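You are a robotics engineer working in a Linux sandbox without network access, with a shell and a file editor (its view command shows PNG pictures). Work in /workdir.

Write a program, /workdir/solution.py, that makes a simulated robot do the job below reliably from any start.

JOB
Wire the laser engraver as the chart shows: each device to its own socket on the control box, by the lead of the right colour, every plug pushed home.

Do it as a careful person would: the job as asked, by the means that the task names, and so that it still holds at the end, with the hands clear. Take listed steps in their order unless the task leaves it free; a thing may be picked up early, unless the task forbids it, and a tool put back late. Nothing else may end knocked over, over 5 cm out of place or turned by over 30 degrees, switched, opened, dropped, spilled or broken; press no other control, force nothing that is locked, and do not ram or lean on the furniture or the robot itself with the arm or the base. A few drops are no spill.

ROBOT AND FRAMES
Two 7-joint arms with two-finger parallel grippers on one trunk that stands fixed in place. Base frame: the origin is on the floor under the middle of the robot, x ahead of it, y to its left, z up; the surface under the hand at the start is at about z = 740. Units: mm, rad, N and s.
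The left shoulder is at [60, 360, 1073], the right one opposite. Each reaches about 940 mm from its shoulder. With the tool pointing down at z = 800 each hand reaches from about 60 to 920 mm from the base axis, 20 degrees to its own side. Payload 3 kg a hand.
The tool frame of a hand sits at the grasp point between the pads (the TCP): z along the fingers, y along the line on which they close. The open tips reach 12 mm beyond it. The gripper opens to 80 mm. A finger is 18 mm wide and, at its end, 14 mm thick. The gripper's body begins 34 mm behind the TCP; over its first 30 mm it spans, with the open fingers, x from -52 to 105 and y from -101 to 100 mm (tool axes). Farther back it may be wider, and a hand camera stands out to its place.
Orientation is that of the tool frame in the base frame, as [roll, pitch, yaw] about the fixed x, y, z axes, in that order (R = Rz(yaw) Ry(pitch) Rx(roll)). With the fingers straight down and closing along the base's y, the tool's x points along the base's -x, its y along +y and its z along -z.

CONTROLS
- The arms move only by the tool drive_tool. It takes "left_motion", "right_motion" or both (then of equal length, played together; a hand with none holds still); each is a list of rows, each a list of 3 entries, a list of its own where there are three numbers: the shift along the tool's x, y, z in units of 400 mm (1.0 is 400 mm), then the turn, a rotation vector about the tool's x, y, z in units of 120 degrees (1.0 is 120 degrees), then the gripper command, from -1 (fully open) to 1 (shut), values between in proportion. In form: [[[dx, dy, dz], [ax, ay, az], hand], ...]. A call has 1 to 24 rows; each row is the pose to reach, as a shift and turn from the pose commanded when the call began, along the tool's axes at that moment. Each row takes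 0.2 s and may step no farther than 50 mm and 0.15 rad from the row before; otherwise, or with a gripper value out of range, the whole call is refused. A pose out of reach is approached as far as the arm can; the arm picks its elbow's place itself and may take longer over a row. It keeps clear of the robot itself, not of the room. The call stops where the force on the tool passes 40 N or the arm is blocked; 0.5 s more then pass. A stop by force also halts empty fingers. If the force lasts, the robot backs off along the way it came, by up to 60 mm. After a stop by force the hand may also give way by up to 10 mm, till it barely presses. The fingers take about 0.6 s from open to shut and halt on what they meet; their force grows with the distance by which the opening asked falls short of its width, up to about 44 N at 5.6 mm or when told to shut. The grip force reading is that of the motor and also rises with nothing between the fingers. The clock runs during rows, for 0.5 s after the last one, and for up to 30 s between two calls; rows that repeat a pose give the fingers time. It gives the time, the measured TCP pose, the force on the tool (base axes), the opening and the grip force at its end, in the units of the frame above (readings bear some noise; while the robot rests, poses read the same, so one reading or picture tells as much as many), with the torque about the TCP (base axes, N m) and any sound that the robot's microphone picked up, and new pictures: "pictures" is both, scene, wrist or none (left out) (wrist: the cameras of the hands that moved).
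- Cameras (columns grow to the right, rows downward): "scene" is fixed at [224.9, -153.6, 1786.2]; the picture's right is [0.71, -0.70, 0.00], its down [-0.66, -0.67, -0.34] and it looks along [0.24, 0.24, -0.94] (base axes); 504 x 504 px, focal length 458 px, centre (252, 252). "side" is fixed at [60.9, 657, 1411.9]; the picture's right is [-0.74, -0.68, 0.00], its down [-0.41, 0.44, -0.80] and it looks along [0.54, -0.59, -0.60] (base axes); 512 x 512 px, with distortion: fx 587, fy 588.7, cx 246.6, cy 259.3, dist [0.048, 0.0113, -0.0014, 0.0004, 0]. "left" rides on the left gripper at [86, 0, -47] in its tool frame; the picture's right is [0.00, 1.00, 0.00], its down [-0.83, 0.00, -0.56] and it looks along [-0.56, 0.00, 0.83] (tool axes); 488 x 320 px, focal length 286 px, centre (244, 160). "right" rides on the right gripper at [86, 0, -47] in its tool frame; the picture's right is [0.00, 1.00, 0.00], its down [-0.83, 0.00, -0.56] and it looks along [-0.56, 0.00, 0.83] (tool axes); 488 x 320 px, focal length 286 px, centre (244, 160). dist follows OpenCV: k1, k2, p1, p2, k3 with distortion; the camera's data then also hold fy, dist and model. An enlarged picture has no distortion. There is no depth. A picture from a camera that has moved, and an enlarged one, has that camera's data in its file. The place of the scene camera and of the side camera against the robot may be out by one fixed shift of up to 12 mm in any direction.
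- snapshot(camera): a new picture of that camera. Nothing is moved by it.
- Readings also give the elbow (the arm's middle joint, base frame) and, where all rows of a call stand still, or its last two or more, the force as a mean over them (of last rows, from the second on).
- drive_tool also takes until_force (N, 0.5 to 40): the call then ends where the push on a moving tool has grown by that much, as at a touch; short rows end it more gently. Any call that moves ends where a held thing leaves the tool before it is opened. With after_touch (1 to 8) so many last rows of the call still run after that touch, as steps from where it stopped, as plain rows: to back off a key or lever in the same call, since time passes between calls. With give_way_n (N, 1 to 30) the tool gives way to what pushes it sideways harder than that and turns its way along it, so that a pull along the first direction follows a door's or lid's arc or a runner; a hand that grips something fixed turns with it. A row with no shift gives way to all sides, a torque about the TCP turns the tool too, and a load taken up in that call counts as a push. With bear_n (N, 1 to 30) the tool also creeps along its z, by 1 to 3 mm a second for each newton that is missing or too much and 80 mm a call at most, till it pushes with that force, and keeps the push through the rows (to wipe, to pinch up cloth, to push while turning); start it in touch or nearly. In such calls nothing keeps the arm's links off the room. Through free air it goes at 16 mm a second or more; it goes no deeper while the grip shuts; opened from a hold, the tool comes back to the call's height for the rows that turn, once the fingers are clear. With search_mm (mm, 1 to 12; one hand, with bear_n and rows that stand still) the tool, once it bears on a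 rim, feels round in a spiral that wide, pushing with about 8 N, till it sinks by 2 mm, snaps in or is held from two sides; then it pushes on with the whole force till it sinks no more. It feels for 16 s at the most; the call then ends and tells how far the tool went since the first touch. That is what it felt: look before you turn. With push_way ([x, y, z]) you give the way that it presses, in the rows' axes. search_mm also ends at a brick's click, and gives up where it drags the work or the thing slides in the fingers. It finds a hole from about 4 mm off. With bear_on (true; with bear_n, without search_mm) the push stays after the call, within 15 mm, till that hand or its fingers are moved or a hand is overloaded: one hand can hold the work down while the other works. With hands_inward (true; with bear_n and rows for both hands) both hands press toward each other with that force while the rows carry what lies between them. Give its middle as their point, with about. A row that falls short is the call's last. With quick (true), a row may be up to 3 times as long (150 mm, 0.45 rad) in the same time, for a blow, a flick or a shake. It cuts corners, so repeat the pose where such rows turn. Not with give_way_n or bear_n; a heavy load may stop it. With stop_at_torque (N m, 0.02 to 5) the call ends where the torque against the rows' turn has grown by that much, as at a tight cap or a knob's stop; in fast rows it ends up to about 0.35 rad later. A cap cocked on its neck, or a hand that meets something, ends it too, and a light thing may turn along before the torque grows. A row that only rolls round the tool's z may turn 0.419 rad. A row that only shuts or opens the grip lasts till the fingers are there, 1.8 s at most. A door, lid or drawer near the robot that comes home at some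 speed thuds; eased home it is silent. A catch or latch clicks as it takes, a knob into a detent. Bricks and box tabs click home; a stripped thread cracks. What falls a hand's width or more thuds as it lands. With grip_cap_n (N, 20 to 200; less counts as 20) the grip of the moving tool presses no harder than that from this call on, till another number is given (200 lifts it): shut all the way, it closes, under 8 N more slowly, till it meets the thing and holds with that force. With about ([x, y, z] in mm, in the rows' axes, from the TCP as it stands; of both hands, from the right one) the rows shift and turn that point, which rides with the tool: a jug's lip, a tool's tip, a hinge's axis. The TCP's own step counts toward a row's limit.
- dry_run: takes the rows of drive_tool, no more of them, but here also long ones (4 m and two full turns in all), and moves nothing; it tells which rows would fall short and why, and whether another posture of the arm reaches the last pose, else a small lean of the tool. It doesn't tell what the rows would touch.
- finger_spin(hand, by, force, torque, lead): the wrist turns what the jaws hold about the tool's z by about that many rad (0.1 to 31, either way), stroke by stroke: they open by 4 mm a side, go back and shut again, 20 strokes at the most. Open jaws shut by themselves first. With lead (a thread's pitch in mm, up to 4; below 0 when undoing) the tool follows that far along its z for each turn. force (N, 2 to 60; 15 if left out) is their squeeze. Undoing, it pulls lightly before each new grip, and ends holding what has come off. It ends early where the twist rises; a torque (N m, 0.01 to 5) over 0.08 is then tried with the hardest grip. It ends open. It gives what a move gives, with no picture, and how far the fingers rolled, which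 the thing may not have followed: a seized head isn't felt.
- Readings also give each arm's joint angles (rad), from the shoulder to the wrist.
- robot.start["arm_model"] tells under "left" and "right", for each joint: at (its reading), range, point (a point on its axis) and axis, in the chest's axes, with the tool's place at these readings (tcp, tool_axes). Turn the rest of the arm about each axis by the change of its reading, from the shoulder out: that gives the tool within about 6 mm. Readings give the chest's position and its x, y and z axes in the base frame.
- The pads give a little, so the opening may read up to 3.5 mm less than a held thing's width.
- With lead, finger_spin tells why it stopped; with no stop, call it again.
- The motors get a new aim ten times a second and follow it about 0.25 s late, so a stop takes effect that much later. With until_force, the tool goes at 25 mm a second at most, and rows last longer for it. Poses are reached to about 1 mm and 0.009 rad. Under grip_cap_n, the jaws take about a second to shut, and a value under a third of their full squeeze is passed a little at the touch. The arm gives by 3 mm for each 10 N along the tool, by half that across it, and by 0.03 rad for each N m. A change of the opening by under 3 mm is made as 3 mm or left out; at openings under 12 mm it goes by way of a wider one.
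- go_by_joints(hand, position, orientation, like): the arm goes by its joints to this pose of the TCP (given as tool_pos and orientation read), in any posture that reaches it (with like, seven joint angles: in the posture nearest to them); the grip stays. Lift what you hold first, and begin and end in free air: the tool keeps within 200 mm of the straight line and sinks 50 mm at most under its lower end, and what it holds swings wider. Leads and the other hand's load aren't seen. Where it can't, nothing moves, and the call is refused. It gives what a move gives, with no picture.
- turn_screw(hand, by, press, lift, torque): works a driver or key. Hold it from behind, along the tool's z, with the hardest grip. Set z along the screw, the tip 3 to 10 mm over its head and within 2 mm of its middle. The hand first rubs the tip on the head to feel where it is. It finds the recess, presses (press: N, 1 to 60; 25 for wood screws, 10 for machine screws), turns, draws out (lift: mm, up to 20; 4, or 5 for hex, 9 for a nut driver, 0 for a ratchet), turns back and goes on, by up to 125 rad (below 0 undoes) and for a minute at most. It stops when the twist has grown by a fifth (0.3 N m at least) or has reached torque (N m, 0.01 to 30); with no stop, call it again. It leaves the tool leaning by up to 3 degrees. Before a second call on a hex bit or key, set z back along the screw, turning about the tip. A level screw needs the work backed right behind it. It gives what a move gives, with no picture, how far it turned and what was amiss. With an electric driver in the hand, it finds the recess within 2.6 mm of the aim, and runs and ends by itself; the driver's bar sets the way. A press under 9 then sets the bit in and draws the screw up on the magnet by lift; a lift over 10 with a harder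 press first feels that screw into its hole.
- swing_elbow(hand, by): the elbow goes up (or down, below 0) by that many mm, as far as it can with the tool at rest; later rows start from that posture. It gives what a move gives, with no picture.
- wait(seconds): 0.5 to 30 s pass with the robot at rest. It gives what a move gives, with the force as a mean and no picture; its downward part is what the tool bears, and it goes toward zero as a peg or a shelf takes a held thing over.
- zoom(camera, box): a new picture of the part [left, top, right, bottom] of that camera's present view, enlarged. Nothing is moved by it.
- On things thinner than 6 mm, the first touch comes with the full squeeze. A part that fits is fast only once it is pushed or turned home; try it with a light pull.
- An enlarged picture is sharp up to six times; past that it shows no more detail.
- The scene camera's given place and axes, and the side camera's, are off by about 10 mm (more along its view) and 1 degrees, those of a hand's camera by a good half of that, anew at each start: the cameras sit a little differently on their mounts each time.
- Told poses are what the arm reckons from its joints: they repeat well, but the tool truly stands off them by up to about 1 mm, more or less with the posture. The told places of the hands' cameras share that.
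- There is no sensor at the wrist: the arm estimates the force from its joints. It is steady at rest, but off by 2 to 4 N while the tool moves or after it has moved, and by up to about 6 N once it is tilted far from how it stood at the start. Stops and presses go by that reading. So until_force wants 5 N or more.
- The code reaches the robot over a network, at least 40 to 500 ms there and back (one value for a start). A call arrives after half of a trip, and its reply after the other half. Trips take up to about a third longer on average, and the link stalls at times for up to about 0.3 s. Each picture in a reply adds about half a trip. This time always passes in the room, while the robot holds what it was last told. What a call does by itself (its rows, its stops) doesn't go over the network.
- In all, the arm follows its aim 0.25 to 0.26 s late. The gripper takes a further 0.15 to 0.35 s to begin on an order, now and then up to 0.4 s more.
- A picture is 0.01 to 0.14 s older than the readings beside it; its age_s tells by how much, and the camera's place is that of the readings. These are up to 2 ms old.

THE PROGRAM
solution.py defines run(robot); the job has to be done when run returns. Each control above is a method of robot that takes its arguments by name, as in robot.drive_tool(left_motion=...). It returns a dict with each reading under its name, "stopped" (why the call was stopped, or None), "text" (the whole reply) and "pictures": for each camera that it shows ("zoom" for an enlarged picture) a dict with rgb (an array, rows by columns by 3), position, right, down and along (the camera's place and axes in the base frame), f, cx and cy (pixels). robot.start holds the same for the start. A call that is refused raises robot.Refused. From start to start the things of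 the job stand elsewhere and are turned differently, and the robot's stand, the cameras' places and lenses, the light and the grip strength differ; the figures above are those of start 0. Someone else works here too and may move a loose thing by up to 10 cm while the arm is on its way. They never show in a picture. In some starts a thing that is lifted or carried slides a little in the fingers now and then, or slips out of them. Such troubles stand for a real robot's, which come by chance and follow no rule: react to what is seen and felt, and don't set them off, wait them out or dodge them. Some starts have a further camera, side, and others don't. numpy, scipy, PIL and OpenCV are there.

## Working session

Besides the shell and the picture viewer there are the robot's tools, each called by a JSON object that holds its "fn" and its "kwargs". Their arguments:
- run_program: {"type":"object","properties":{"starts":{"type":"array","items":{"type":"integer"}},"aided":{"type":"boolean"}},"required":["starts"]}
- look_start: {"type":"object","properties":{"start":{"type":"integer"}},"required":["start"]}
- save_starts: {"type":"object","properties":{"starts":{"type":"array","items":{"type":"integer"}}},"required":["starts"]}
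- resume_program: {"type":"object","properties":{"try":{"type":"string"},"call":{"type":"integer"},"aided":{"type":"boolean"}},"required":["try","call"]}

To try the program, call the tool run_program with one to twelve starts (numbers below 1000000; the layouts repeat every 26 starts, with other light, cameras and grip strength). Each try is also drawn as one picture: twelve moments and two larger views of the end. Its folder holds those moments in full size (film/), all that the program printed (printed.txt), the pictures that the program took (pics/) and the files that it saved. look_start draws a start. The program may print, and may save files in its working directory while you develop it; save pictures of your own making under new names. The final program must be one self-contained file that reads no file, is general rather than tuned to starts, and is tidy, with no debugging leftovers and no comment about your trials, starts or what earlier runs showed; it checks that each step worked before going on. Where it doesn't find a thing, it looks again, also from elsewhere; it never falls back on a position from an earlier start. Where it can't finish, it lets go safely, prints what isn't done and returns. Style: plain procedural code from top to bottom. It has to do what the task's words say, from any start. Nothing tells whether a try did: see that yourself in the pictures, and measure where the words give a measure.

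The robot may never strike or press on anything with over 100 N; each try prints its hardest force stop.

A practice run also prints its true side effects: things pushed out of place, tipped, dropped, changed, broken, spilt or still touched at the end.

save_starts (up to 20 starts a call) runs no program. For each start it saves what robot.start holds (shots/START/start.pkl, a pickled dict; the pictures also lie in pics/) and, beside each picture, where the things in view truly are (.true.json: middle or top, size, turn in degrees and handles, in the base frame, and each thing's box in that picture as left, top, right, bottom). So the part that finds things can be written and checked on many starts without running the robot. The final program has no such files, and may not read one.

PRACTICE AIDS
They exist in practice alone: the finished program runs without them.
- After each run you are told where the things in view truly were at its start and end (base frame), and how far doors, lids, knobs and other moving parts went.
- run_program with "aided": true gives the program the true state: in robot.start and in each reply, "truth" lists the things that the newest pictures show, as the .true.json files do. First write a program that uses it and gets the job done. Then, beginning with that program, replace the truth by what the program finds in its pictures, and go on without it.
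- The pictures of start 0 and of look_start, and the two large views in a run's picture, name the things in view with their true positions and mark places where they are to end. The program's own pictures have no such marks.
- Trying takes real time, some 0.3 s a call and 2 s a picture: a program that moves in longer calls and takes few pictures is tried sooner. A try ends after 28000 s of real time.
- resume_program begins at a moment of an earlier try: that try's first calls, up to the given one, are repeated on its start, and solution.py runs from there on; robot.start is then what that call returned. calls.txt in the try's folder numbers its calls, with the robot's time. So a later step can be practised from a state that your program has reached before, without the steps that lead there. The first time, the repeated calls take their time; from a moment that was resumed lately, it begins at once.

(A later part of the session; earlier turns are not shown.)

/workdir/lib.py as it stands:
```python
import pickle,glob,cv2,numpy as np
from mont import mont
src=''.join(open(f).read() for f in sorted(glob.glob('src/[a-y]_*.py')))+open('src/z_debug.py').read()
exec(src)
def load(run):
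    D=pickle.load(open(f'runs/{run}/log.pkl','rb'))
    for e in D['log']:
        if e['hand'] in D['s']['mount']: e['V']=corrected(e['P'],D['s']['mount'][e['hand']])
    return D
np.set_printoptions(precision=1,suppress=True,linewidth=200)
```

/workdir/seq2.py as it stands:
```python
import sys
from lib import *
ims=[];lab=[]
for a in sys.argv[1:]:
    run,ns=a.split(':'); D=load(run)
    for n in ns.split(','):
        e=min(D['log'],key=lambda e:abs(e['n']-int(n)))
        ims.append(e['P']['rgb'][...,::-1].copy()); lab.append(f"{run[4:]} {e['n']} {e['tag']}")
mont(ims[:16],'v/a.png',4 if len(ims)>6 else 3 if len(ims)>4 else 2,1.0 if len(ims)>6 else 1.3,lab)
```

View /workdir/v/a.png

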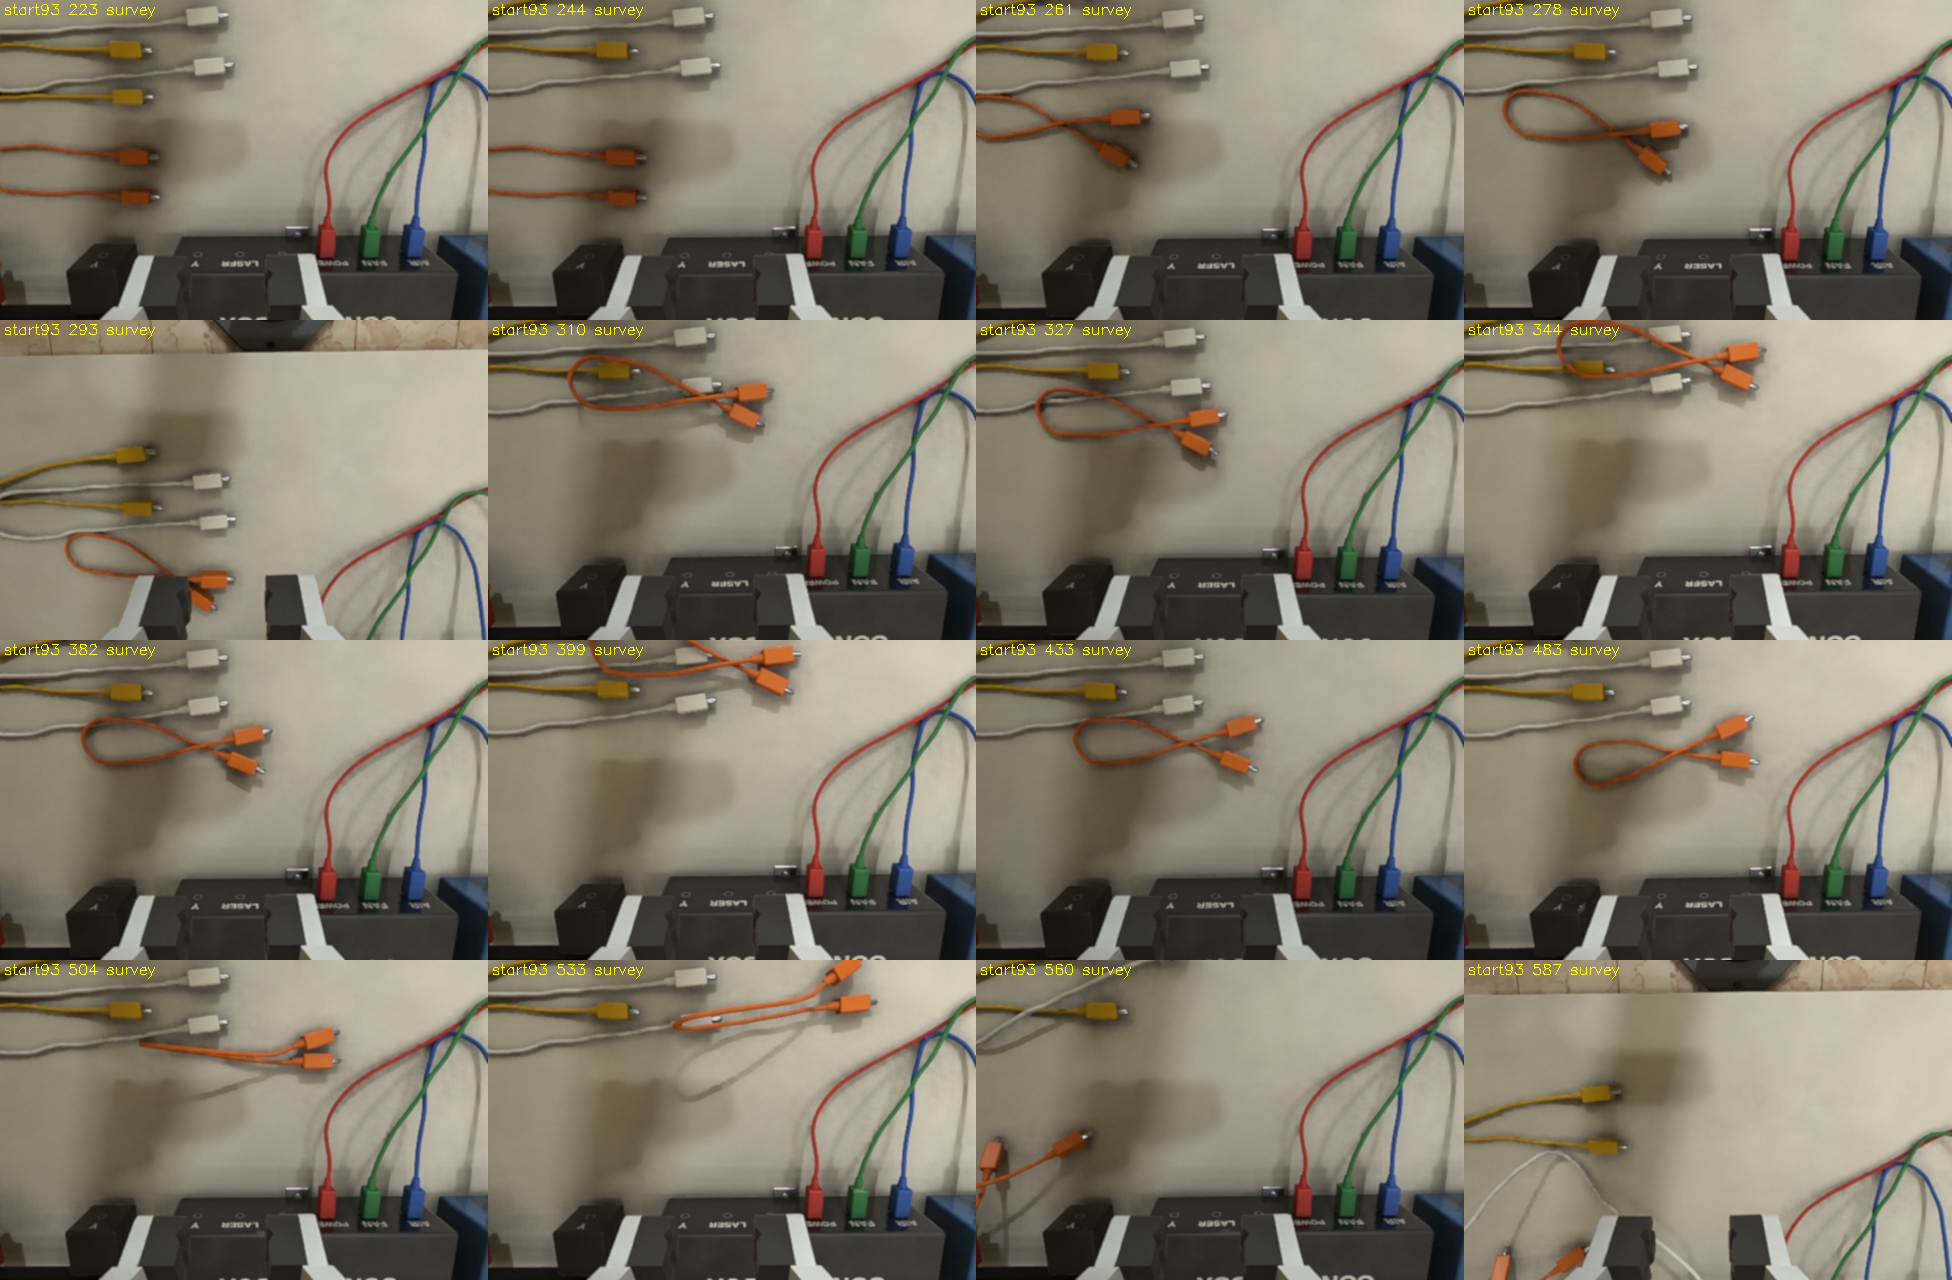

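```bash
cd /workdir && cat > t_short.py <<'E'
import sys,re,glob
for run in sorted(sum((glob.glob(f'runs/{p}_start*') for p in sys.argv[1:]),[])):
    L=open(run+'/debug.txt').read().splitlines()
    for col in ('blue','orange'):
        out=[];first=None;last=''
        for l in L:
            if ' survey ' in l: last=l
            m=re.search(r'choice (\w+)\((-?\d+),(-?\d+),(-?\d+)d,[\d.]+(,cov)?\) (\S+)',l)
            if m:
                cur=m[1]
                if cur==col:
                    if first is None: first=sorted(int(a) for a in re.findall(col+r'\((-?\d+),',last))
                    out.append(m[6].replace('plan_','')[0].upper()+m[2])
            elif out and cur==col and 'insert' in l and 'snap' in l or out and cur==col and 'push on snap' in l: out[-1]+='*'
        print(run[5:].replace('_start','/'),col[0],first,' '.join(out[:12]))
E
python3 t_short.py 032 034 042 | awk '{k=($2=="b")?1:2; print}' | sort -t'[' -k2 -n | cut -c1-110
```

```text
042/101 o [7, 50] P50 G117* D22 G114*
032/49 o [8, 49] P8 G118* P23 P23 P22 P23 P22 P24 P24 P24 P24 P23
034/75 o [8, 49] P8 G118* G32*
042/103 o [19, 56] P56 G114* D20 D15 G115*
032/51 o [20, 57] P20 G132* G49 G118 G145*
032/38 o [23, 65] P23 G117* G64*
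042/78 o [23, 61] P61 G154* D19 D9 D16 G130*
042/90 o [23, 65] P65 G116* P50 P98 G119*
034/52 o [24, 62] P24 G125* D27 P134 G119*
042/86 o [25, 66] P66 G131* D24 G117*
032/29 o [28, 68] P28 P121 P120 G170* G112*
034/55 o [29, 69] P29 G121* P84 G124*
034/61 o [29, 67] P29 G117* G98*
042/81 o [29, 69] P69 G116* P54 G104 G105 P104 G128*
042/99 o [29, 63] P63 G117* D19 D8 G109 G100*
034/73 o [30, 64] P30 G123* G33*
042/83 o [35, 76] P35 G122* G91 G91*
034/57 o [37, 78] P37 P119 G154* P81 G117*
032/36 b [39, 79] P39 G134* P97 G186*
034/62 b [39, 79] P39 G132* P96 G116*
032/32 b [42, 80] P42 P116 G137* G97*
032/37 b [43, 80] P43 G124* G113*
034/63 b [43, 80] P43 G118* G104*
042/86 b [43, 78] P78 G116* P72 G111*
042/89 b [44, 81] P81 G131* D45 G102*
032/49 b [45, 83] P45 P118 P194 G234* G122*
032/32 o [46, 82] P46 P110 G135* G36*
034/75 b [46, 83] P46 P115 P193 G230* G104*
042/93 o [46, 88] P46 P128 P115 P85 P145 P121 P179 P141 P121 P193 P157 D123
034/65 b [48, 87] P48 G151* P70 G116*
034/67 o [48, 90] P48 P113 P116 G145* P100 P88 G118*
042/101 b [48, 85] P48 P89 P131 G124* G156 G117*
042/91 b [48, 86] P48 G151* P78 G112*
032/43 o [52, 88] P52 G126* G86*
032/43 b [57, 71] P57 P48 G118* G90*
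032/44 b [59, 96] P59 G120* G104*
034/70 b [60, 98] P60 P118 P120 G145* G92*
034/62 o [61, 100] P61 P134 G161* G120*
032/36 o [62, 102] P62 P33 P111 P155 P132 P192 P161 P126 P179 P140 P218 P174
034/52 b [62, 104] P62 G146* G123*
034/74 b [63, 100] P63 P97 P109 G132* G169*
042/93 b [63, 105] P63 G149* G111*
042/96 b [63, 101] P63 D118 P96 G124* G182 P192 P193 P193 G139*
032/37 o [64, 98] P64 G130* G43*
034/67 b [64, 106] P64 G152* G109*
042/78 b [64, 105] P64 G146* G122*
032/48 b [65, 101] P65 P98 P140 G116* G181 G143*
034/63 o [65, 98] P65 G136* G36*
042/89 o [65, 98] P65 G130* G43*
042/99 b [65, 102] P65 P97 P122 P122 P177 G145* G191 G173*
034/55 b [66, 104] P66 G145* G110*
034/73 b [66, 103] P66 P132 P130 P141 P133 G153* G150*
032/29 b [68, 106] P68 G147* G115*
034/57 b [69, 108] P69 G186* G117*
042/81 b [69, 107] P69 G153* G115*
042/83 b [69, 108] P69 G175* G117*
032/38 b [74, 115] P74 P147 G157* G125*
032/48 o [76, 111] P76 G113* G126*
034/74 o [76, 111] P76 G114* P105 G119*
042/90 b [76, 118] P76 P120 P193 P158 P159 P196 G222* D175
042/91 o [77, 117] P77 G153* P115 G134*
034/65 o [79, 119] P79 G159* G131*
032/44 o [81, 120] P81 P165 P194 G128* P177 G149*
034/70 o [81, 121] P81 G168* G117*
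042/96 o [81, 120] P81 G166* G126*
034/61 b [85, 121] P85 G175* G121*
032/51 b [90, 125] P90 G168* P130 G153*
042/103 b [90, 125] P90 G166* G168*
```

```bash
cd /workdir && cat > b2.sh <<'E'
#!/bin/sh
# only the lines that are not a plain success
python3 brief.py "$@" | sed 's/ MISS#[0-9]*\[-[0-9]*,-[0-9][0-9],-*[0-9]\]//g; s/ back10//' | grep -v 'survey#' | grep -Ev '^#[0-9]+ [a-z]+\([^)]*\) grip( entry[0-9]+)?( g[0-9./]+)+ \| [A-Z]+-[a-z]+ snap d[0-9.]+$' | sed -E 's/ [A-Z]+-(box|dev):1[23]\.[0-9]//g' | cut -c1-260
E
sh b2.sh 042_start81 042_start89 042_start91 042_start96 042_start101 042_start78 042_start86 042_start99 042_start103; grep -h "passed its limit" runs/042_*/joints.txt | cut -c1-200
```

```text
== 042_start81
#64 blue(69,29,-120d,0.74) pinch put[-85,35]g27.4
#220 white(149,-142,90d,0.83) pinch put[-62,0]g27.4
#237 white(109,-142,90d,0.80) pinch put[-90,49]g27.4 STOP#247[0,2,7] put[-139,-35]g27.4
#262 orange(69,-143,110d,0.67) pinch put[-51,-14]g27.4
#302 orange(54,-136,60d,0.63) pinch back12 put[-66,21]g27.4
#319 orange(104,-112,90d,0.69) grip
#326 orange(105,-112,90d,0.65) grip
#333 orange(104,-112,90d,0.58) pinch put[-29,0]g27.4
#373 white(214,-157,90d,0.87) pinch put[-24,42]g27.4
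#402 white(244,-115,100d,0.79) pinch put[31,21]g27.4
#454 white(183,-273,-60d,0.53) grip no grip 3.20
#471 white(259,-123,100d,0.51) grip g13.7/9.8 OFF[-38.9, -0.0, -0.1]t95 | LASER-box snap d6.1
again
== 042_start89

#64 blue(81,153,-60d,0.68) pinch put[-53,-35]g27.2
#104 blue(45,158,-50d,0.71) drag put[-90,-49]g2.8 STOP#114[0,0,4] put[-132,-91]g2.8 STOP#118[0,0,8] put[-76,-98]g2.8 STOP#122[1,0,7]
#129 blue(102,118,20d,0.58) grip g12.8/10.4 OFF[-38.7, 0.7, 0.0]t90 | AIR-box snap d6.1
#152 red(48,-3,-60d,0.67) pinch back13 put[-75,21]g27.2
#169 red(46,9,-50d,0.61) drag STOP#173[2,0,7]
#179 red(43,11,-40d,0.59) drag STOP#183[1,0,7]
#212 red(60,34,-60d,0.66) pinch back12 put[-59,-21]g28.0
#229 red(93,20,-70d,0.72) pinch put[-27,-7]g28.0
#325 orange(65,-196,50d,0.70) pinch back13 put[-70,63]g27.2
#434 yellow(215,-133,120d,0.54) pinch put[-25,-35]g27.2
#465 yellow(239,-165,130d,0.49) pinch put[29,21]g27.2
#482 yellow(217,-148,110d,0.64) pinch put[11,42]g27.6
#499 yellow(207,-108,110d,0.68) grip
#506 yellow(206,-108,110d,0.64) grip
#513 yellow(207,-109,110d,0.59) pinch put[24,35]g27.2
again
== 042_start91
#64 blue(48,125,-120d,0.63) pinch back13 put[-106,77]g27.4
#81 blue(151,202,-120d,0.62) grip g12.9/9.6 | AIR-dev None d3.2 [15.5 -0.4 0.8] push:snap
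#105 blue(78,92,-50d,0.72) pinch put[-41,-21]g27.4
#168 red(231,19,-90d,0.69) pinch put[40,0]g27.4
#208 green(254,27,-60d,0.68) grip g12.9/10.9 | FAN-dev None d3.0 [13.3 -1. 1.6] push:snap
#270 white(109,-196,90d,0.88) pinch back7 put[-67,-21]g27.4
#299 orange(77,-130,80d,0.73) pinch put[-84,35]g27.4
#339 orange(115,-108,60d,0.71) pinch put[-26,14]g27.4
#379 white(150,-195,90d,0.90) pinch put[-53,35]g27.4
#396 white(206,-159,90d,0.79) pinch put[-61,21]g27.4 STOP#406[-1,0,12] put[-5,49]g27.4
again
== 042_start96

#64 blue(63,83,-60d,0.73) pinch put[-56,-70]g27.3
#81 blue(118,20,-70d,0.69) drag STOP#85[1,0,4]
#91 blue(96,51,-40d,0.68) pinch back7 put[-23,-84]g27.6
#138 blue(182,23,-120d,0.70) grip g13.2/9.4 OFF[-32.2, 0.8, 2.7]t80 | AIR-box None d1.3 [14.6 -0.7 2.1] | AIR-box None d1.1 [14.7 0.1 1.6] put[-27,7]g13.2
#170 blue(192,42,-80d,0.70) pinch
#177 blue(193,42,-80d,0.65) pinch
#184 blue(193,42,-80d,0.62) pinch cord hover 191.43 38.24 -66.97 697 cord descend 189.57 41.24 -88.49 706 STOP#195[0,-1,14]
#201 red(166,57,-130d,0.68) drag STOP#205[1,1,4]
#211 red(165,57,-120d,0.63) pinch
#218 red(165,57,-120d,0.58) pinch
#225 red(165,58,-120d,0.52) drag put[34,-21]g3.0
#265 red(244,60,-130d,0.60) pinch put[18,-35]g27.6
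#305 blue(139,31,-170d,0.70) grip g13.2/9.4F | AIR-box snap d6.9
#329 white(166,-135,100d,0.81) pinch put[-87,-28]g27.3
#350 orange(81,-78,110d,0.71) pinch put[-87,-28]g27.3
#436 white(244,-171,120d,0.68) grip g13.2/10.4 OFF[-36.8, 0.3, 1.0]t90 | LASER-box snap d7.2
#459 yellow(256,-70,100d,0.66) grip g13.2/11.0 | X-dev None d3.3 [13.2 -1. 2.4] push:snap MISS#480[0,-17,0]
again AIR-dev:15.0
== 042_start101
#64 blue(48,14,-120d,0.73) pinch back13 put[-72,56]g27.4
#81 blue(89,66,-90d,0.73) pinch put[-38,56]g27.4
#98 blue(131,124,-90d,0.60) pinch put[-67,7]g27.4 STOP#108[1,1,15] put[10,-49]g27.4
#142 blue(156,105,-120d,0.64) grip g13.3/9.0 OFF[-33.5, -0.3, 2.4]t82 | AIR-box None d3.7 [16.8 -1.6 -0.2] push:None | AIR-box None d2.3 [16.3 -1.9 -0.1] push:None put[36,-21]g13.3
#176 blue(117,83,-100d,0.64) grip g13.9/6.6F g13.3/6.9F g12.9/10.5F | AIR-box snap d6.1
#304 white(162,-99,90d,0.82) pinch put[-21,49]g27.4
#327 orange(50,-215,110d,0.66) pinch put[-69,21]g27.4
#367 orange(22,-185,30d,0.71) drag put[-98,70]g2.9 STOP#377[1,0,4] put[-98,119]g3.1 STOP#381[1,1,5] put[-98,21]g3.1
#392 orange(114,-164,30d,0.56) grip g12.9/10.7 | Y-box None d4.3 [19.8 -0.7 0.8] push:snap
#439 white(216,-76,100d,0.79) pinch put[39,7]g27.4
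again
== 042_start78
#64 blue(64,9,-80d,0.72) pinch put[-84,-35]g27.3
#104 blue(122,41,-70d,0.70) grip g13.2/11.2 | AIR-box None d3.3 [16.8 -0.4 1.5] push:snap
#221 white(167,-94,90d,0.78) pinch put[18,49]g27.0
#242 orange(61,-193,60d,0.72) pinch put[-101,35]g27.3
#259 orange(154,-157,80d,0.71) grip g13.2/10.6 | Y-dev None d4.5 [16. -1.9 2.4] push:snap
#285 orange(19,-202,20d,0.62) drag STOP#289[1,0,6]
#297 orange(9,-204,10d,0.54) drag put[-109,-70]g3.0 STOP#305[106,67,-2]
#315 orange(16,-206,20d,0.54) drag put[-104,-70]g3.0
#357 white(150,-21,90d,0.80) grip g13.2/10.9 | LASER-dev None d3.1 [14.8 0.2 0.5] push:snap
again
== 042_start86
#64 blue(78,55,-60d,0.71) pinch put[-42,-21]g27.4
#104 blue(72,117,-80d,0.72) pinch put[-48,-7]g27.4
#144 red(173,78,-90d,0.74) pinch put[24,-42]g27.4
#184 red(234,70,-90d,0.70) pinch put[36,0]g27.4
#275 orange(66,-197,100d,0.64) pinch put[-67,-21]g27.4
#315 orange(24,-174,30d,0.74) drag put[-95,98]g2.9 STOP#325[0,0,4] put[-95,42]g2.9
#428 yellow(306,-20,110d,0.68) grip g13.0/9.5 | X-box None d3.7 [14.4 -0.6 1.3] push:snap
again
== 042_start99
#64 blue(65,109,-120d,0.63) pinch put[-55,70]g27.5
#81 blue(97,170,-90d,0.65) pinch put[-23,-42]g27.3
#98 blue(122,130,-90d,0.70) pinch put[1,-49]g27.5
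#115 blue(122,82,-90d,0.72) pinch put[-54,-14]g27.5
#132 blue(177,71,-90d,0.73) pinch put[35,-7]g27.5
#172 blue(191,102,-90d,0.74) grip no grip 4.20
#214 red(171,12,-70d,0.55) pinch put[36,7]g27.5
#328 orange(63,-191,50d,0.73) pinch back13 put[-57,42]g27.3
#368 orange(19,-203,10d,0.50) drag
#380 orange(8,-204,10d,0.55) drag put[-112,56]g3.1 STOP#388[109,-52,-1] STOP#389[-5,-1,0] put[-112,105]g3.1
#400 orange(109,-135,40d,0.59) grip no grip 7.70
again
== 042_start103

#64 blue(90,125,-130d,0.67) pinch put[-80,49]g27.4
#150 red(193,-22,-70d,0.66) pinch no pinch 0.20
#163 red(202,-34,-80d,0.63) pinch put[38,7]g27.4
#180 red(186,-60,-110d,0.69) pinch put[38,7]g27.4
#243 green(286,140,-120d,0.62) grip g12.9/10.8 | FAN-box None d4.4 [16.7 0.2 0.9] push:snap
#268 white(145,-174,90d,0.81) pinch put[-87,-28]g27.4 MISS#286[-14,0,0]
#291 orange(56,-151,60d,0.72) pinch back13 put[-65,28]g27.4
#331 orange(20,-179,30d,0.71) drag
#341 orange(15,-179,30d,0.59) drag put[-104,77]g3.2
#358 orange(115,-149,80d,0.66) grip g12.9/10.8 | Y-box None d2.7 [13.7 0. 0.6] push:snap
#382 white(187,-191,80d,0.83) pinch put[-79,35]g27.4 STOP#392[0,-1,7] put[40,-49]g27.4
#426 white(230,-204,110d,0.73) grip g12.9/10.0 | LASER-box None d3.4 [14. -0.1 0.6] push:snap
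#450 yellow(223,-19,110d,0.68) pinch put[34,7]g27.4
#467 yellow(192,-12,110d,0.67) grip g12.9/10.8 | X-dev snap d7.0 MISS#487[0,-17,-1]
#490 yellow(272,-41,90d,0.70) grip g12.9/10.5 | X-box None d2.9 [15. -0.4 2.4] push:None | X-box None d3.9 [16.4 1.1 1.4] push:None put[40,0]g12.9
#524 yellow(203,-26,130d,0.59) grip g12.9/8.2F | X-box snap d7.2
again
183 l [499, 105, 754] [-100, 8, 0] q[-0.2, 0.7, 0.6, 2.3, -0.8, 0.3, -0.8] e[316, 374, 1276] F[-1, -1, -2] g13.9  stopped in row 3 (left hand): the force on the tool passed its limit a
231 r [456, -36, 760] [5, 0, 0] q[0.4, 0.5, 0.3, 2.3, -0.4, 0.3, 0.9] e[269, -259, 1303] F[0, 0, -1] g27.0  stopped in row 3 (right hand): the force on the tool passed its limit 
325 r [445, -279, 752] [15, 0, 0] q[0.2, 0.4, -0.0, 2.7, 0.1, 0.1, -0.1] e[249, -316, 1336] F[1, 0, 0] g3.0  stopped in row 3 (right hand): the force on the tool passed its limit 
319 r [623, -109, 752] [35, 0, 0] q[0.3, 0.7, 0.1, 1.9, -0.1, 0.5, -0.1] e[315, -268, 1255] F[-2, 1, 1] g24.1  stopped in row 7 (right hand): the force on the tool passed its limit 
253 l [607, 186, 754] [-85, 8, 0] q[-0.4, 0.8, 0.6, 2.1, -0.6, 0.4, -0.8] e[328, 410, 1253] F[1, 0, -2] g13.6  stopped in row 3 (left hand): the force on the tool passed its limit a
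552 r [681, -357, 842] [2, 7, -2] q[-0.0, 0.5, 0.0, 2.0, -0.1, 0.5, 0.1] e[286, -365, 1309] F[-6, 1, 4] g13.1  stopped in row 7 (right hand): the force on the tool passed its limit 
```

```bash
cd /workdir && sh b2.sh 034_start57 034_start70 034_start55 034_start67 | grep -v "blue\|orange\|again" | cut -c1-220; python3 seq2.py 042_start83:218,243,260,283,314,331,354,388,403,418,437,480,560,607,884,999
```

```text
== 034_start57
#293 white(217,-146,90d,0.85) pinch put[-49,28]g27.4
#349 white(190,-329,-150d,0.54) grip no grip 0.00
#366 white(188,-326,-150d,0.52) grip no grip 3.40
#395 white(169,-315,20d,0.49) grip
#420 white(186,-331,-150d,0.47) pinch put[-9,77]g0.0
#447 white(187,-326,-150d,0.41) pinch put[-3,63]g0.0
#522 white(185,-304,10d,0.43) grip
#547 white(184,-303,10d,0.42) pinch
#572 white(344,-244,-80d,0.45) grip hover:none hover:none hover:none
#597 white(141,-316,-10d,0.42) grip hover:none hover:none hover:none UNTWIST True [-1.501, -0.963, 1.548, 2.3
#623 white(190,-327,-160d,0.32) drag hover:none put[-1,56]g3.0 STOP#635[5,-1,9] put[47,-28]g3.0
#660 white(158,-347,-180d,0.44) grip hover:none hover:none hover:none
#687 white(164,-342,-180d,0.40) grip hover:none hover:none no grip 3.00
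#721 white(175,-345,-160d,0.34) pinch put[-7,56]g0.0 UNTWIST True [-1.649, -0.84, 1.555, 2.39
#737 white(19,-348,0d,0.50) drag hover:none hover:none hover:none
#750 white(87,-351,170d,0.51) pinch hover:none hover:none hover:none
#775 white(19,-348,0d,0.46) drag hover:none hover:none hover:none
#800 white(86,-351,-10d,0.45) grip hover:none hover:none hover:none
#825 white(13,-348,0d,0.40) drag hover:none hover:none hover:none
#850 white(338,-434,-90d,0.43) grip hover:none hover:none hover:none
#877 white(87,-350,-10d,0.39) grip hover:none hover:none hover:none
#902 white(20,-348,0d,0.36) drag hover:none hover:none hover:none
#927 white(88,-351,-10d,0.35) pinch hover:none hover:none hover:none
#952 white(18,-347,0d,0.32) drag hover:none hover:none hover:none
#977 white(87,-351,170d,0.29) pinch hover:none hover:none hover:none
#1002 white(176,-345,-160d,0.27) drag put[0,42]g3.0
#1033 white(155,-147,100d,0.49) grip hover:none entry65 g13.7/10.8 | LASER-box snap d20.6
== 034_start70

#247 red(270,19,-120d,0.71) grip g12.9/10.8 | POWER-box snap d6.3 MISS#284[-15,-2,-1]
#285 white(208,-144,90d,0.87) pinch put[-51,0]g13.3 MISS#315[-13,-3,1]
#347 white(174,-308,0d,0.50) grip hover:none hover:none no grip 3.10
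#437 yellow(261,-54,110d,0.67) grip g12.9/11.3 | X-dev snap d6.6 MISS#457[0,-14,0]
== 034_start55
#215 red(177,0,-80d,0.69) grip g13.0/11.5 | POWER-dev None d2.9 [15.6 0.4 1.4] push:snap
#266 white(128,-148,90d,0.85) pinch put[-76,-7]g27.1 STOP#274[7,0,0]
#296 white(135,-161,90d,0.64) grip hover:none
#311 white(130,-141,90d,0.63) pinch STOP#315[1,0,7]
#335 white(132,-167,-80d,0.35) grip
#360 white(135,-141,90d,0.51) grip entry45 g13.1/9.3 OFF[-59.1, 0.1, -0.8]t90 | LASER-dev None d-0.1 [31.9 2. -1.8] | LASER-dev None d-0.1 [32.2 0.1 -2.1] put[-53,7]g13.0
#394 white(143,-172,100d,0.62) pinch put[-75,-35]g29.1
#423 white(188,-162,90d,0.86) grip entry45 g13.0/7.6F g12.7/13.7F g13.0/10.2F | LASER-dev snap d7.8
#506 white(139,-165,90d,0.51) drag put[-59,0]g3.0
#573 yellow(300,-25,110d,0.68) grip g13.0/10.9 | X-box None d4.0 [15.8 -0.1 1.1] push:snap
== 034_start67
#305 yellow(150,-165,90d,0.68) grip entry40 no grip 5.00
#318 yellow(149,-146,90d,0.51) grip entry65 no grip 5.50
#384 yellow(144,-124,90d,0.38,cov) grip entry65 g13.1/10.4 OFF[-23.1, 0.6, 1.2]t93 | X-box snap d10.2
#457 white(182,-122,90d,0.86) pinch put[-78,7]g27.1
```

View /workdir/v/a.png

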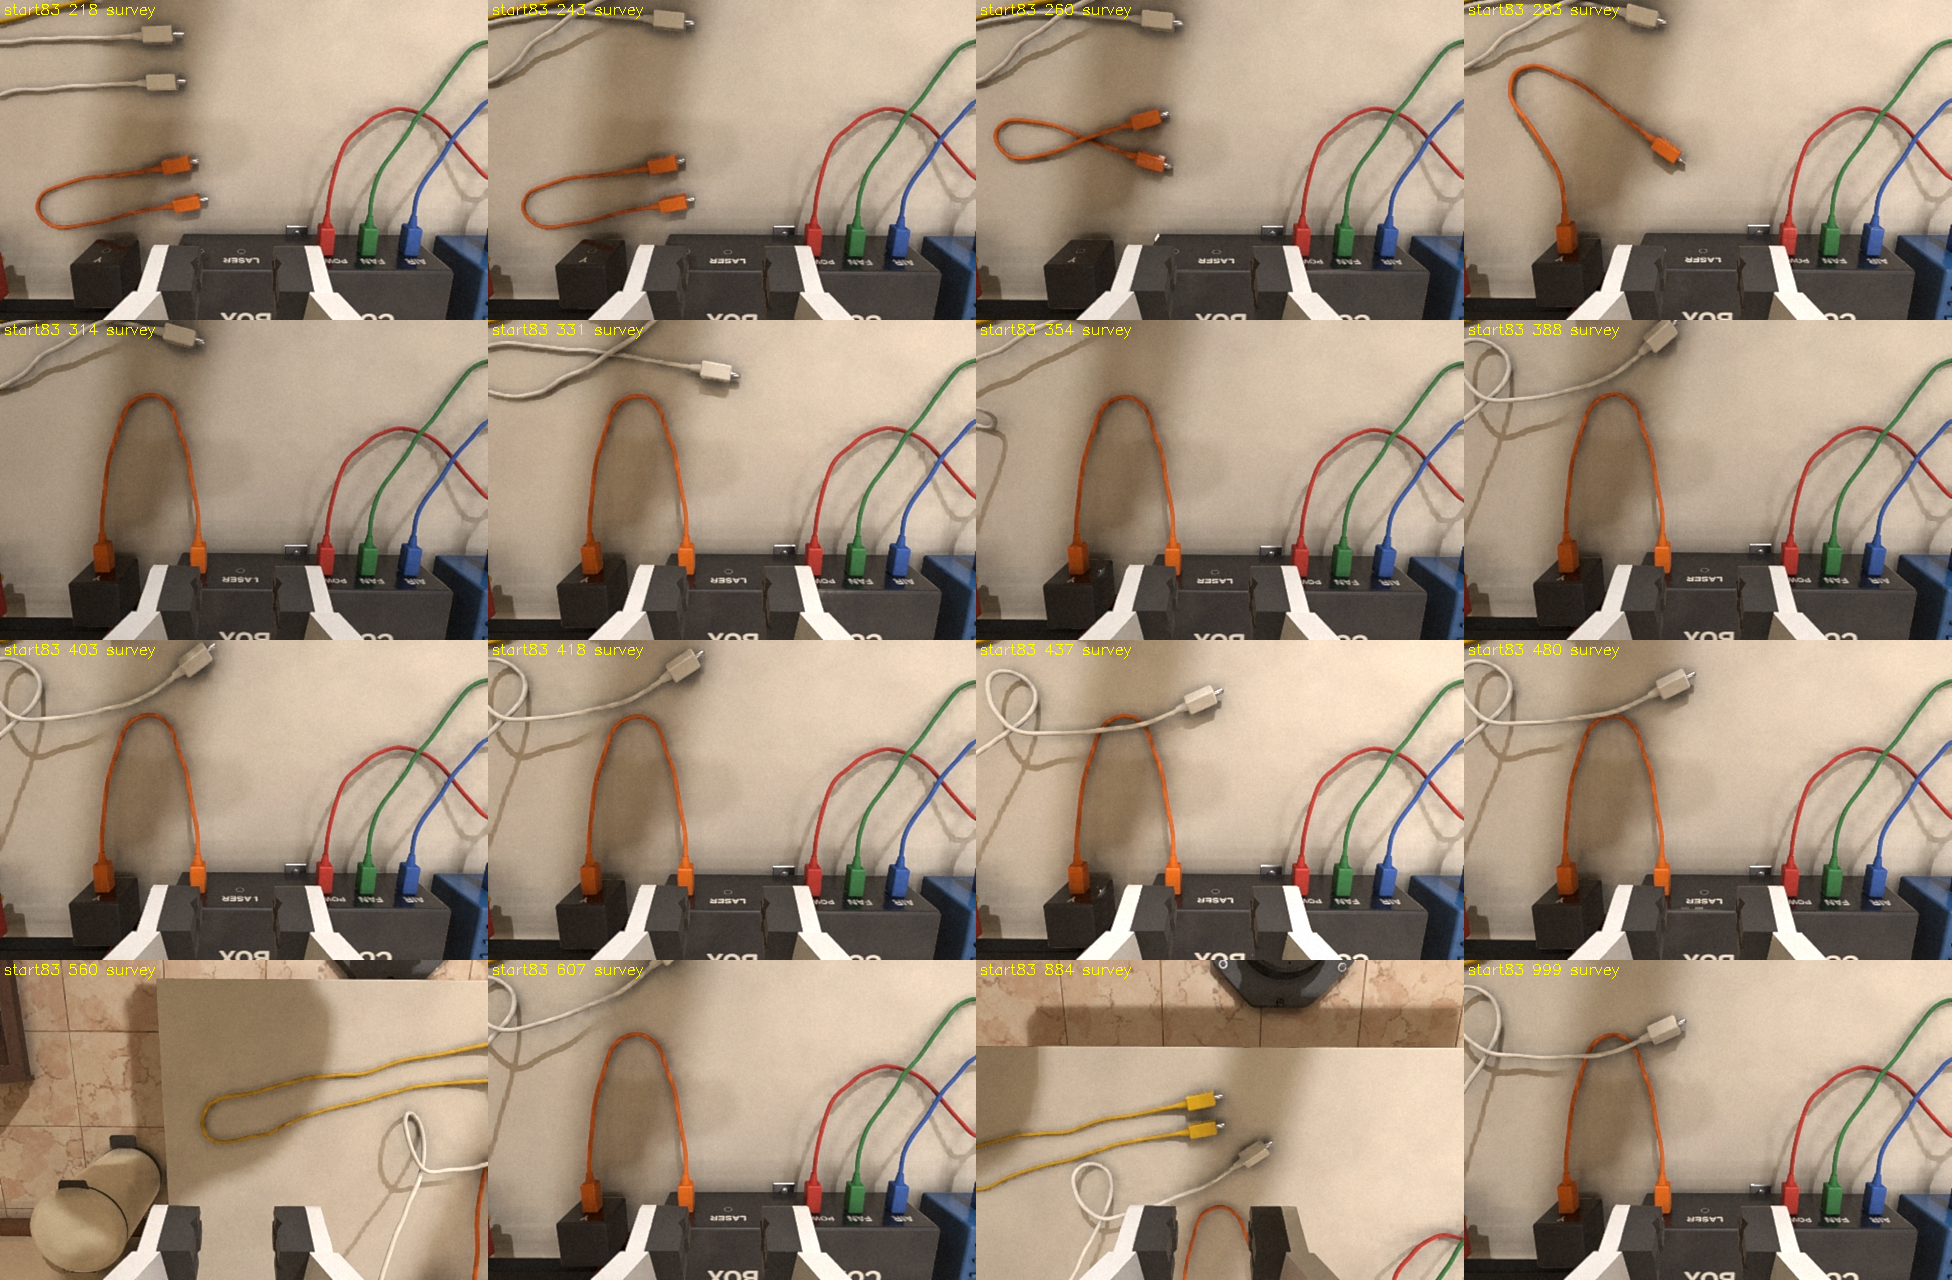

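```bash
cd /workdir && python3 - <<'E'
from lib import *
D=load('042_start90')
print([(e['n'],e['tag'][0]) for e in D['log'] if 58<e['n']<640 and e['tag']!='held'][:90])
E
python3 seq2.py 042_start90:62,79,96,113,144,172,192,209,232,255,292,620
```

```text
[(60, 's'), (62, 's'), (64, 's'), (66, 'h'), (79, 's'), (81, 's'), (83, 'h'), (96, 's'), (98, 's'), (100, 'h'), (113, 's'), (115, 's'), (117, 'h'), (120, 's'), (122, 's'), (124, 'h'), (127, 's'), (129, 's'), (131, 'h'), (144, 's'), (146, 's'), (148, 'h'), (172, 's'), (174, 's'), (176, 'h'), (182, 's'), (184, 's'), (186, 's'), (192, 's'), (194, 's'), (196, 'h'), (209, 's'), (211, 's'), (213, 'h'), (232, 's'), (234, 's'), (236, 'h'), (255, 's'), (257, 's'), (259, 's'), (261, 's'), (263, 's'), (265, 's'), (267, 's'), (269, 's'), (271, 's'), (273, 'h'), (292, 's'), (294, 's'), (296, 'h'), (316, 's'), (318, 's'), (320, 's'), (322, 's'), (324, 's'), (326, 's'), (328, 's'), (330, 's'), (332, 's'), (334, 'h'), (347, 's'), (349, 's'), (351, 's'), (353, 's'), (355, 's'), (357, 's'), (359, 's'), (361, 's'), (363, 's'), (365, 's'), (367, 's'), (369, 's'), (371, 'h'), (384, 's'), (386, 's'), (388, 'h'), (407, 's'), (409, 's'), (411, 's'), (413, 'h'), (426, 's'), (428, 's'), (430, 'h'), (443, 's'), (445, 's'), (447, 'h'), (466, 's'), (468, 's'), (470, 's'), (472, 's')]
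```

View /workdir/v/a.png

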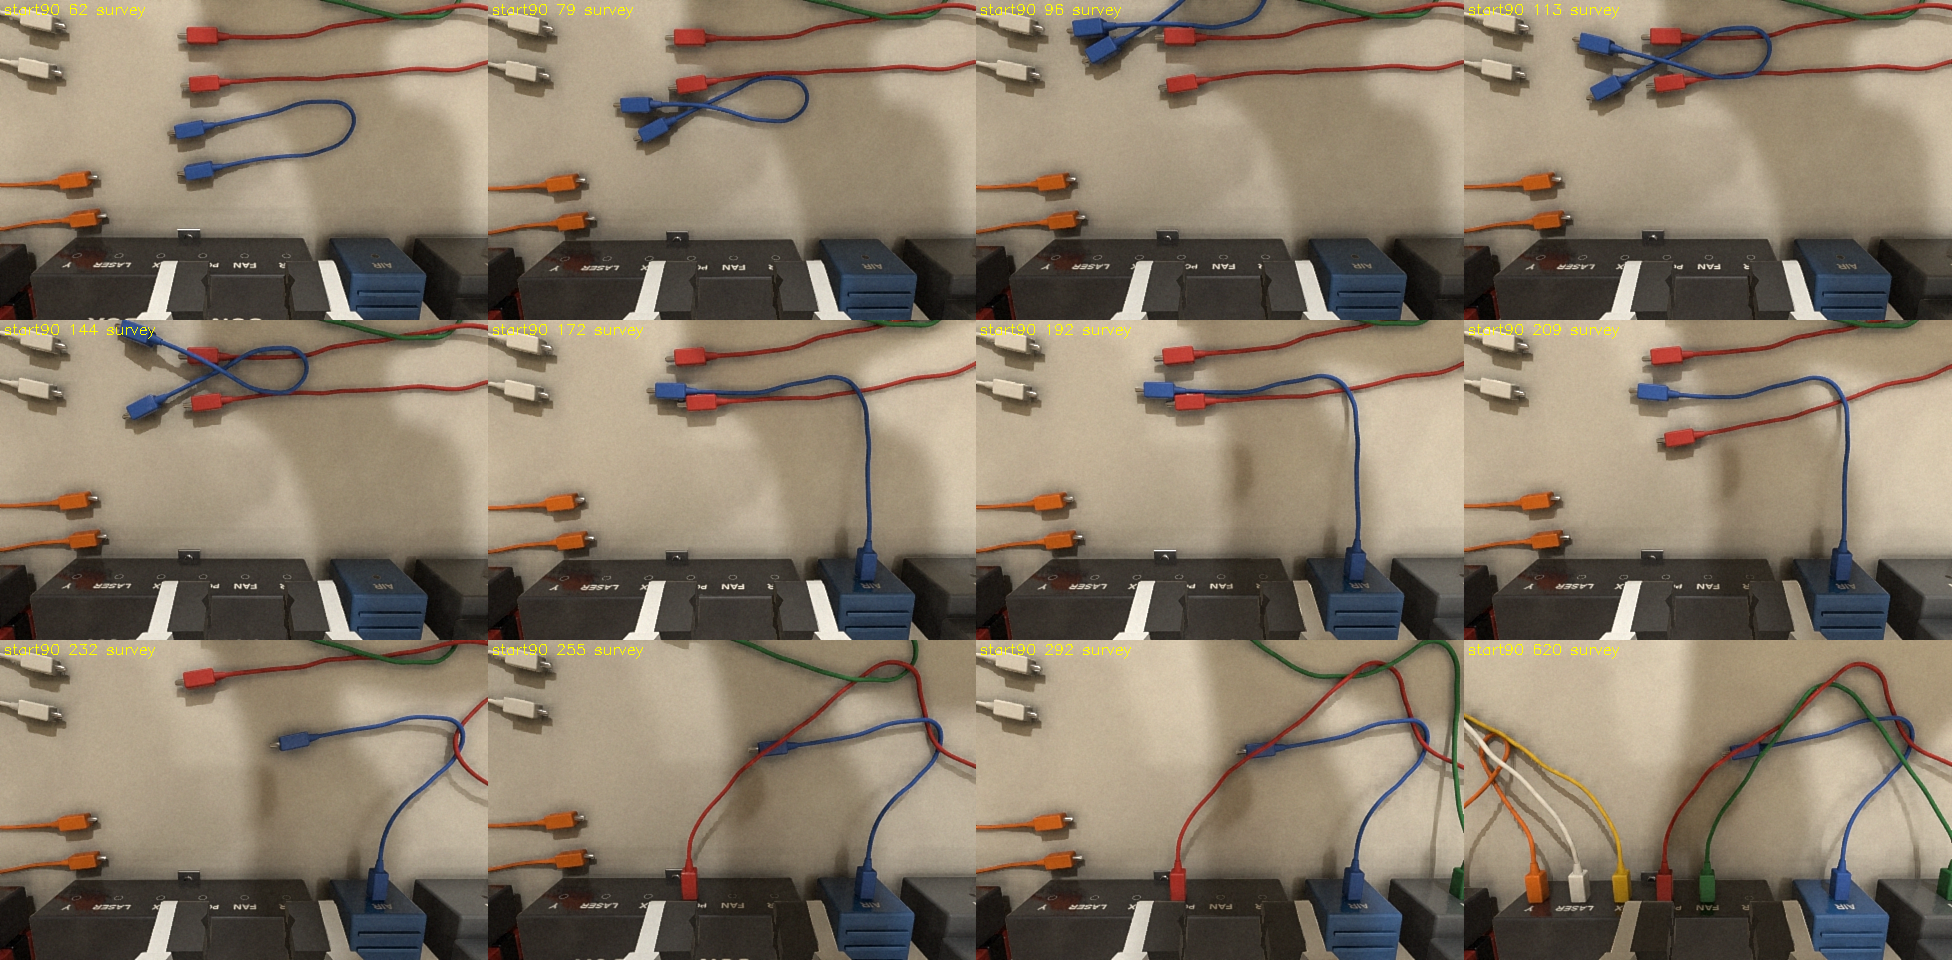

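```bash
cd /workdir && cat t_first.py | head -30; cat ed.py; ls shots | head -40 | tr '\n' ' '; python3 - <<'E'
import json,glob,re
import numpy as np
seen={}
for run in sorted(glob.glob('runs/0[234]*_start*')):
    n=int(run.split('start')[1].split('_')[0])%26
    try: L=open(run+'/debug.txt').read().splitlines()
    except: continue
    d=seen.setdefault(n,{})
    for l in L:
        if ' survey ' in l:
            for c in ('blue','red','green','orange','white','yellow'):
                m=re.findall(c+r'\((-?\d+),(-?\d+),(-?\d+)d',l)
                if len(m)==2 and c not in d: d[c]=sorted(tuple(map(int,x)) for x in m)
for n in sorted(seen):
    print(n,' '.join(f"{c[0]}{v[0][0]}/{v[1][0]}@{v[0][1]}" for c in ('blue','red','green','orange','white','yellow') if (v:=seen[n].get(c))))
E
```

```text
import sys,re
from lib import *
class R:
    def snapshot(self,camera): return {'pictures':{camera:self.P}}
def state(run,hand):
    D=load(run); s=SimpleNamespace(**D['s']); s.tries=[]; s.robot=R(); s.views=[]; seen=[]
    for k in s.sockets: k.filled=False
    for e in [e for e in D['log'] if e['tag']=='survey' and e['hand']==hand][:3]:
        if s.views and e['n']>n+3: break
        n=e['n']; s.robot.P=e['P']; v=look_down(s,hand); s.views.append(v); seen+=find_plugs(s,v,v['position']+[50,0,0],250)
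    plugs=[]
    for p in sorted(seen,key=lambda p:-p.score):
        if all(apart(p,o)>12 for o in plugs) and sum(o.colour==p.colour for o in plugs)<2 and not (hand=='right' and p.colour=='blue'): plugs.append(p)
    s.loops=np.empty((0,3)); return s,plugs
runs={}
for f in sorted(glob.glob('runs/0[123]*_start*/debug.txt')):
    t=open(f).read()
    if t.count('mount')>=2 and 'survey right' in t: runs[int(re.search(r'start(\d+)',f)[1])%26]=f.split('/')[1]
if __name__=='__main__':
  for n in sorted(runs):
    out=f'{n:2}'
    for hand,c in (('left','blue'),('right','orange')):
        s,plugs=state(runs[n],hand); out+=' |'
        for p in sorted(plugs,key=lambda p:-p.centre[0]):
            if p.colour==c:
                o=[q for q in plugs if q is not p]; P={w:make_plan(s,hand,p,o,w) for w in ('grip','pinch','drag')}
                out+=f" ({s.front-p.centre[0]:.0f},{p.centre[1]-s.box[1]:.0f},{p.yaw:.0f}{'c' if p.covered else ''})"+''.join(w[0].upper() for w in P if P[w])+(str(P['pinch'].angles[1]) if P['pinch'] else '')
    print(out)
def sub(p,a,b,n=1):
    p='src/'+p+'.py'; t=open(p).read(); assert t.count(a)>=1,(p,a); open(p,'w').write(t.replace(a,b) if n==0 else t.replace(a,b,n))
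def cut(p,a,b,new):
    p='src/'+p+'.py'; t=open(p).read(); i=t.index(a); j=t.index(b,i) if b else len(t); open(p,'w').write(t[:i]+new+t[j:])
0 1 10 11 12 13 14 15 16 17 18 19 2 20 21 22 23 24 25 3 4 5 6 7 8 9 0 b62/104@7 r186/227@24 g262/303@85 o24/62@-211 w167/209@-95 y247/288@-122
1 b84/123@124 r75/118@23 g252/293@89 o92/127@-113 w166/204@15 y252/294@-13
3 b67/105@30 r177/218@0 g255/294@104 o29/69@-129 w109/150@-141 y266/308@7
5 b69/108@78 r122/164@-6 g259/298@46 o37/78@-117 w159/201@-135 y241/282@-159
6 b42/81@42 r172/205@56 g257/300@73 o46/82@-195 w176/215@-85 y245/282@-183
7 b96/133@118 r156/199@22 g243/301@169 o40/79@-80 w162/204@-106 y264/306@-44
8 b43/79@78 r174/205@79 g256/295@66 o24/65@-190 w165/205@-51 y245/287@-6
9 b87/122@108 r54/93@20 g258/300@42 o30/68@-127 w172/213@-97 y164/200@6
10 b37/77@41 r154/193@-16 g259/301@132 o60/100@-181 w174/216@-122 y248/290@-47
11 b44/82@167 r90/129@-1 g263/305@86 o64/98@-194 w187/236@-101 y240/321@-171
12 b77/118@16 r161/204@24 g250/291@38 o22/64@-107 w174/214@-134 y273/298@-83
13 b48/86@125 r167/206@-9 g255/292@27 o77/118@-130 w108/113@-196 y244/285@-195
14 b80/118@103 r121/163@-11 g242/283@52 o92/131@-126 w162/196@-191 y263/286@-92
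15 b64/106@39 r208/250@-12 g255/295@66 o46/88@-167 w173/214@-86 y146/188@-165
16 b58/100@119 r106/146@8 g256/292@63 o47/88@-156 w218/252@-25 y263/306@-134
17 b55/69@82 r173/211@17 g233/275@143 o53/88@-60 w174/213@-119 y257/298@-26
18 b61/99@85 r165/204@-6 g240/282@95 o81/120@-77 w165/207@-135 y261/302@-53
19 b92/134@-17 r177/213@107 g258/300@133 o58/98@-161 w168/210@-56 y269/292@-99
20 b71/113@43 r175/216@25 g237/278@106 o38/78@-166 w174/214@-114 y261/303@9
21 b67/104@109 r146/188@24 g249/291@89 o30/63@-215 w157/199@-64 y244/285@-98
22 b65/101@112 r155/194@144 g241/283@-10 o77/111@-160 w149/218@-151 y138/172@5
23 b47/85@13 r152/195@17 g241/290@101 o9/50@-205 w162/204@-99 y242/284@-97
24 b43/85@94 r112/150@0 g253/295@40 o32/72@-147 w164/185@-140 y242/284@-41
25 b88/124@122 r129/172@-16 g241/282@123 o19/56@-172 w144/187@-174 y210/249@-16
```

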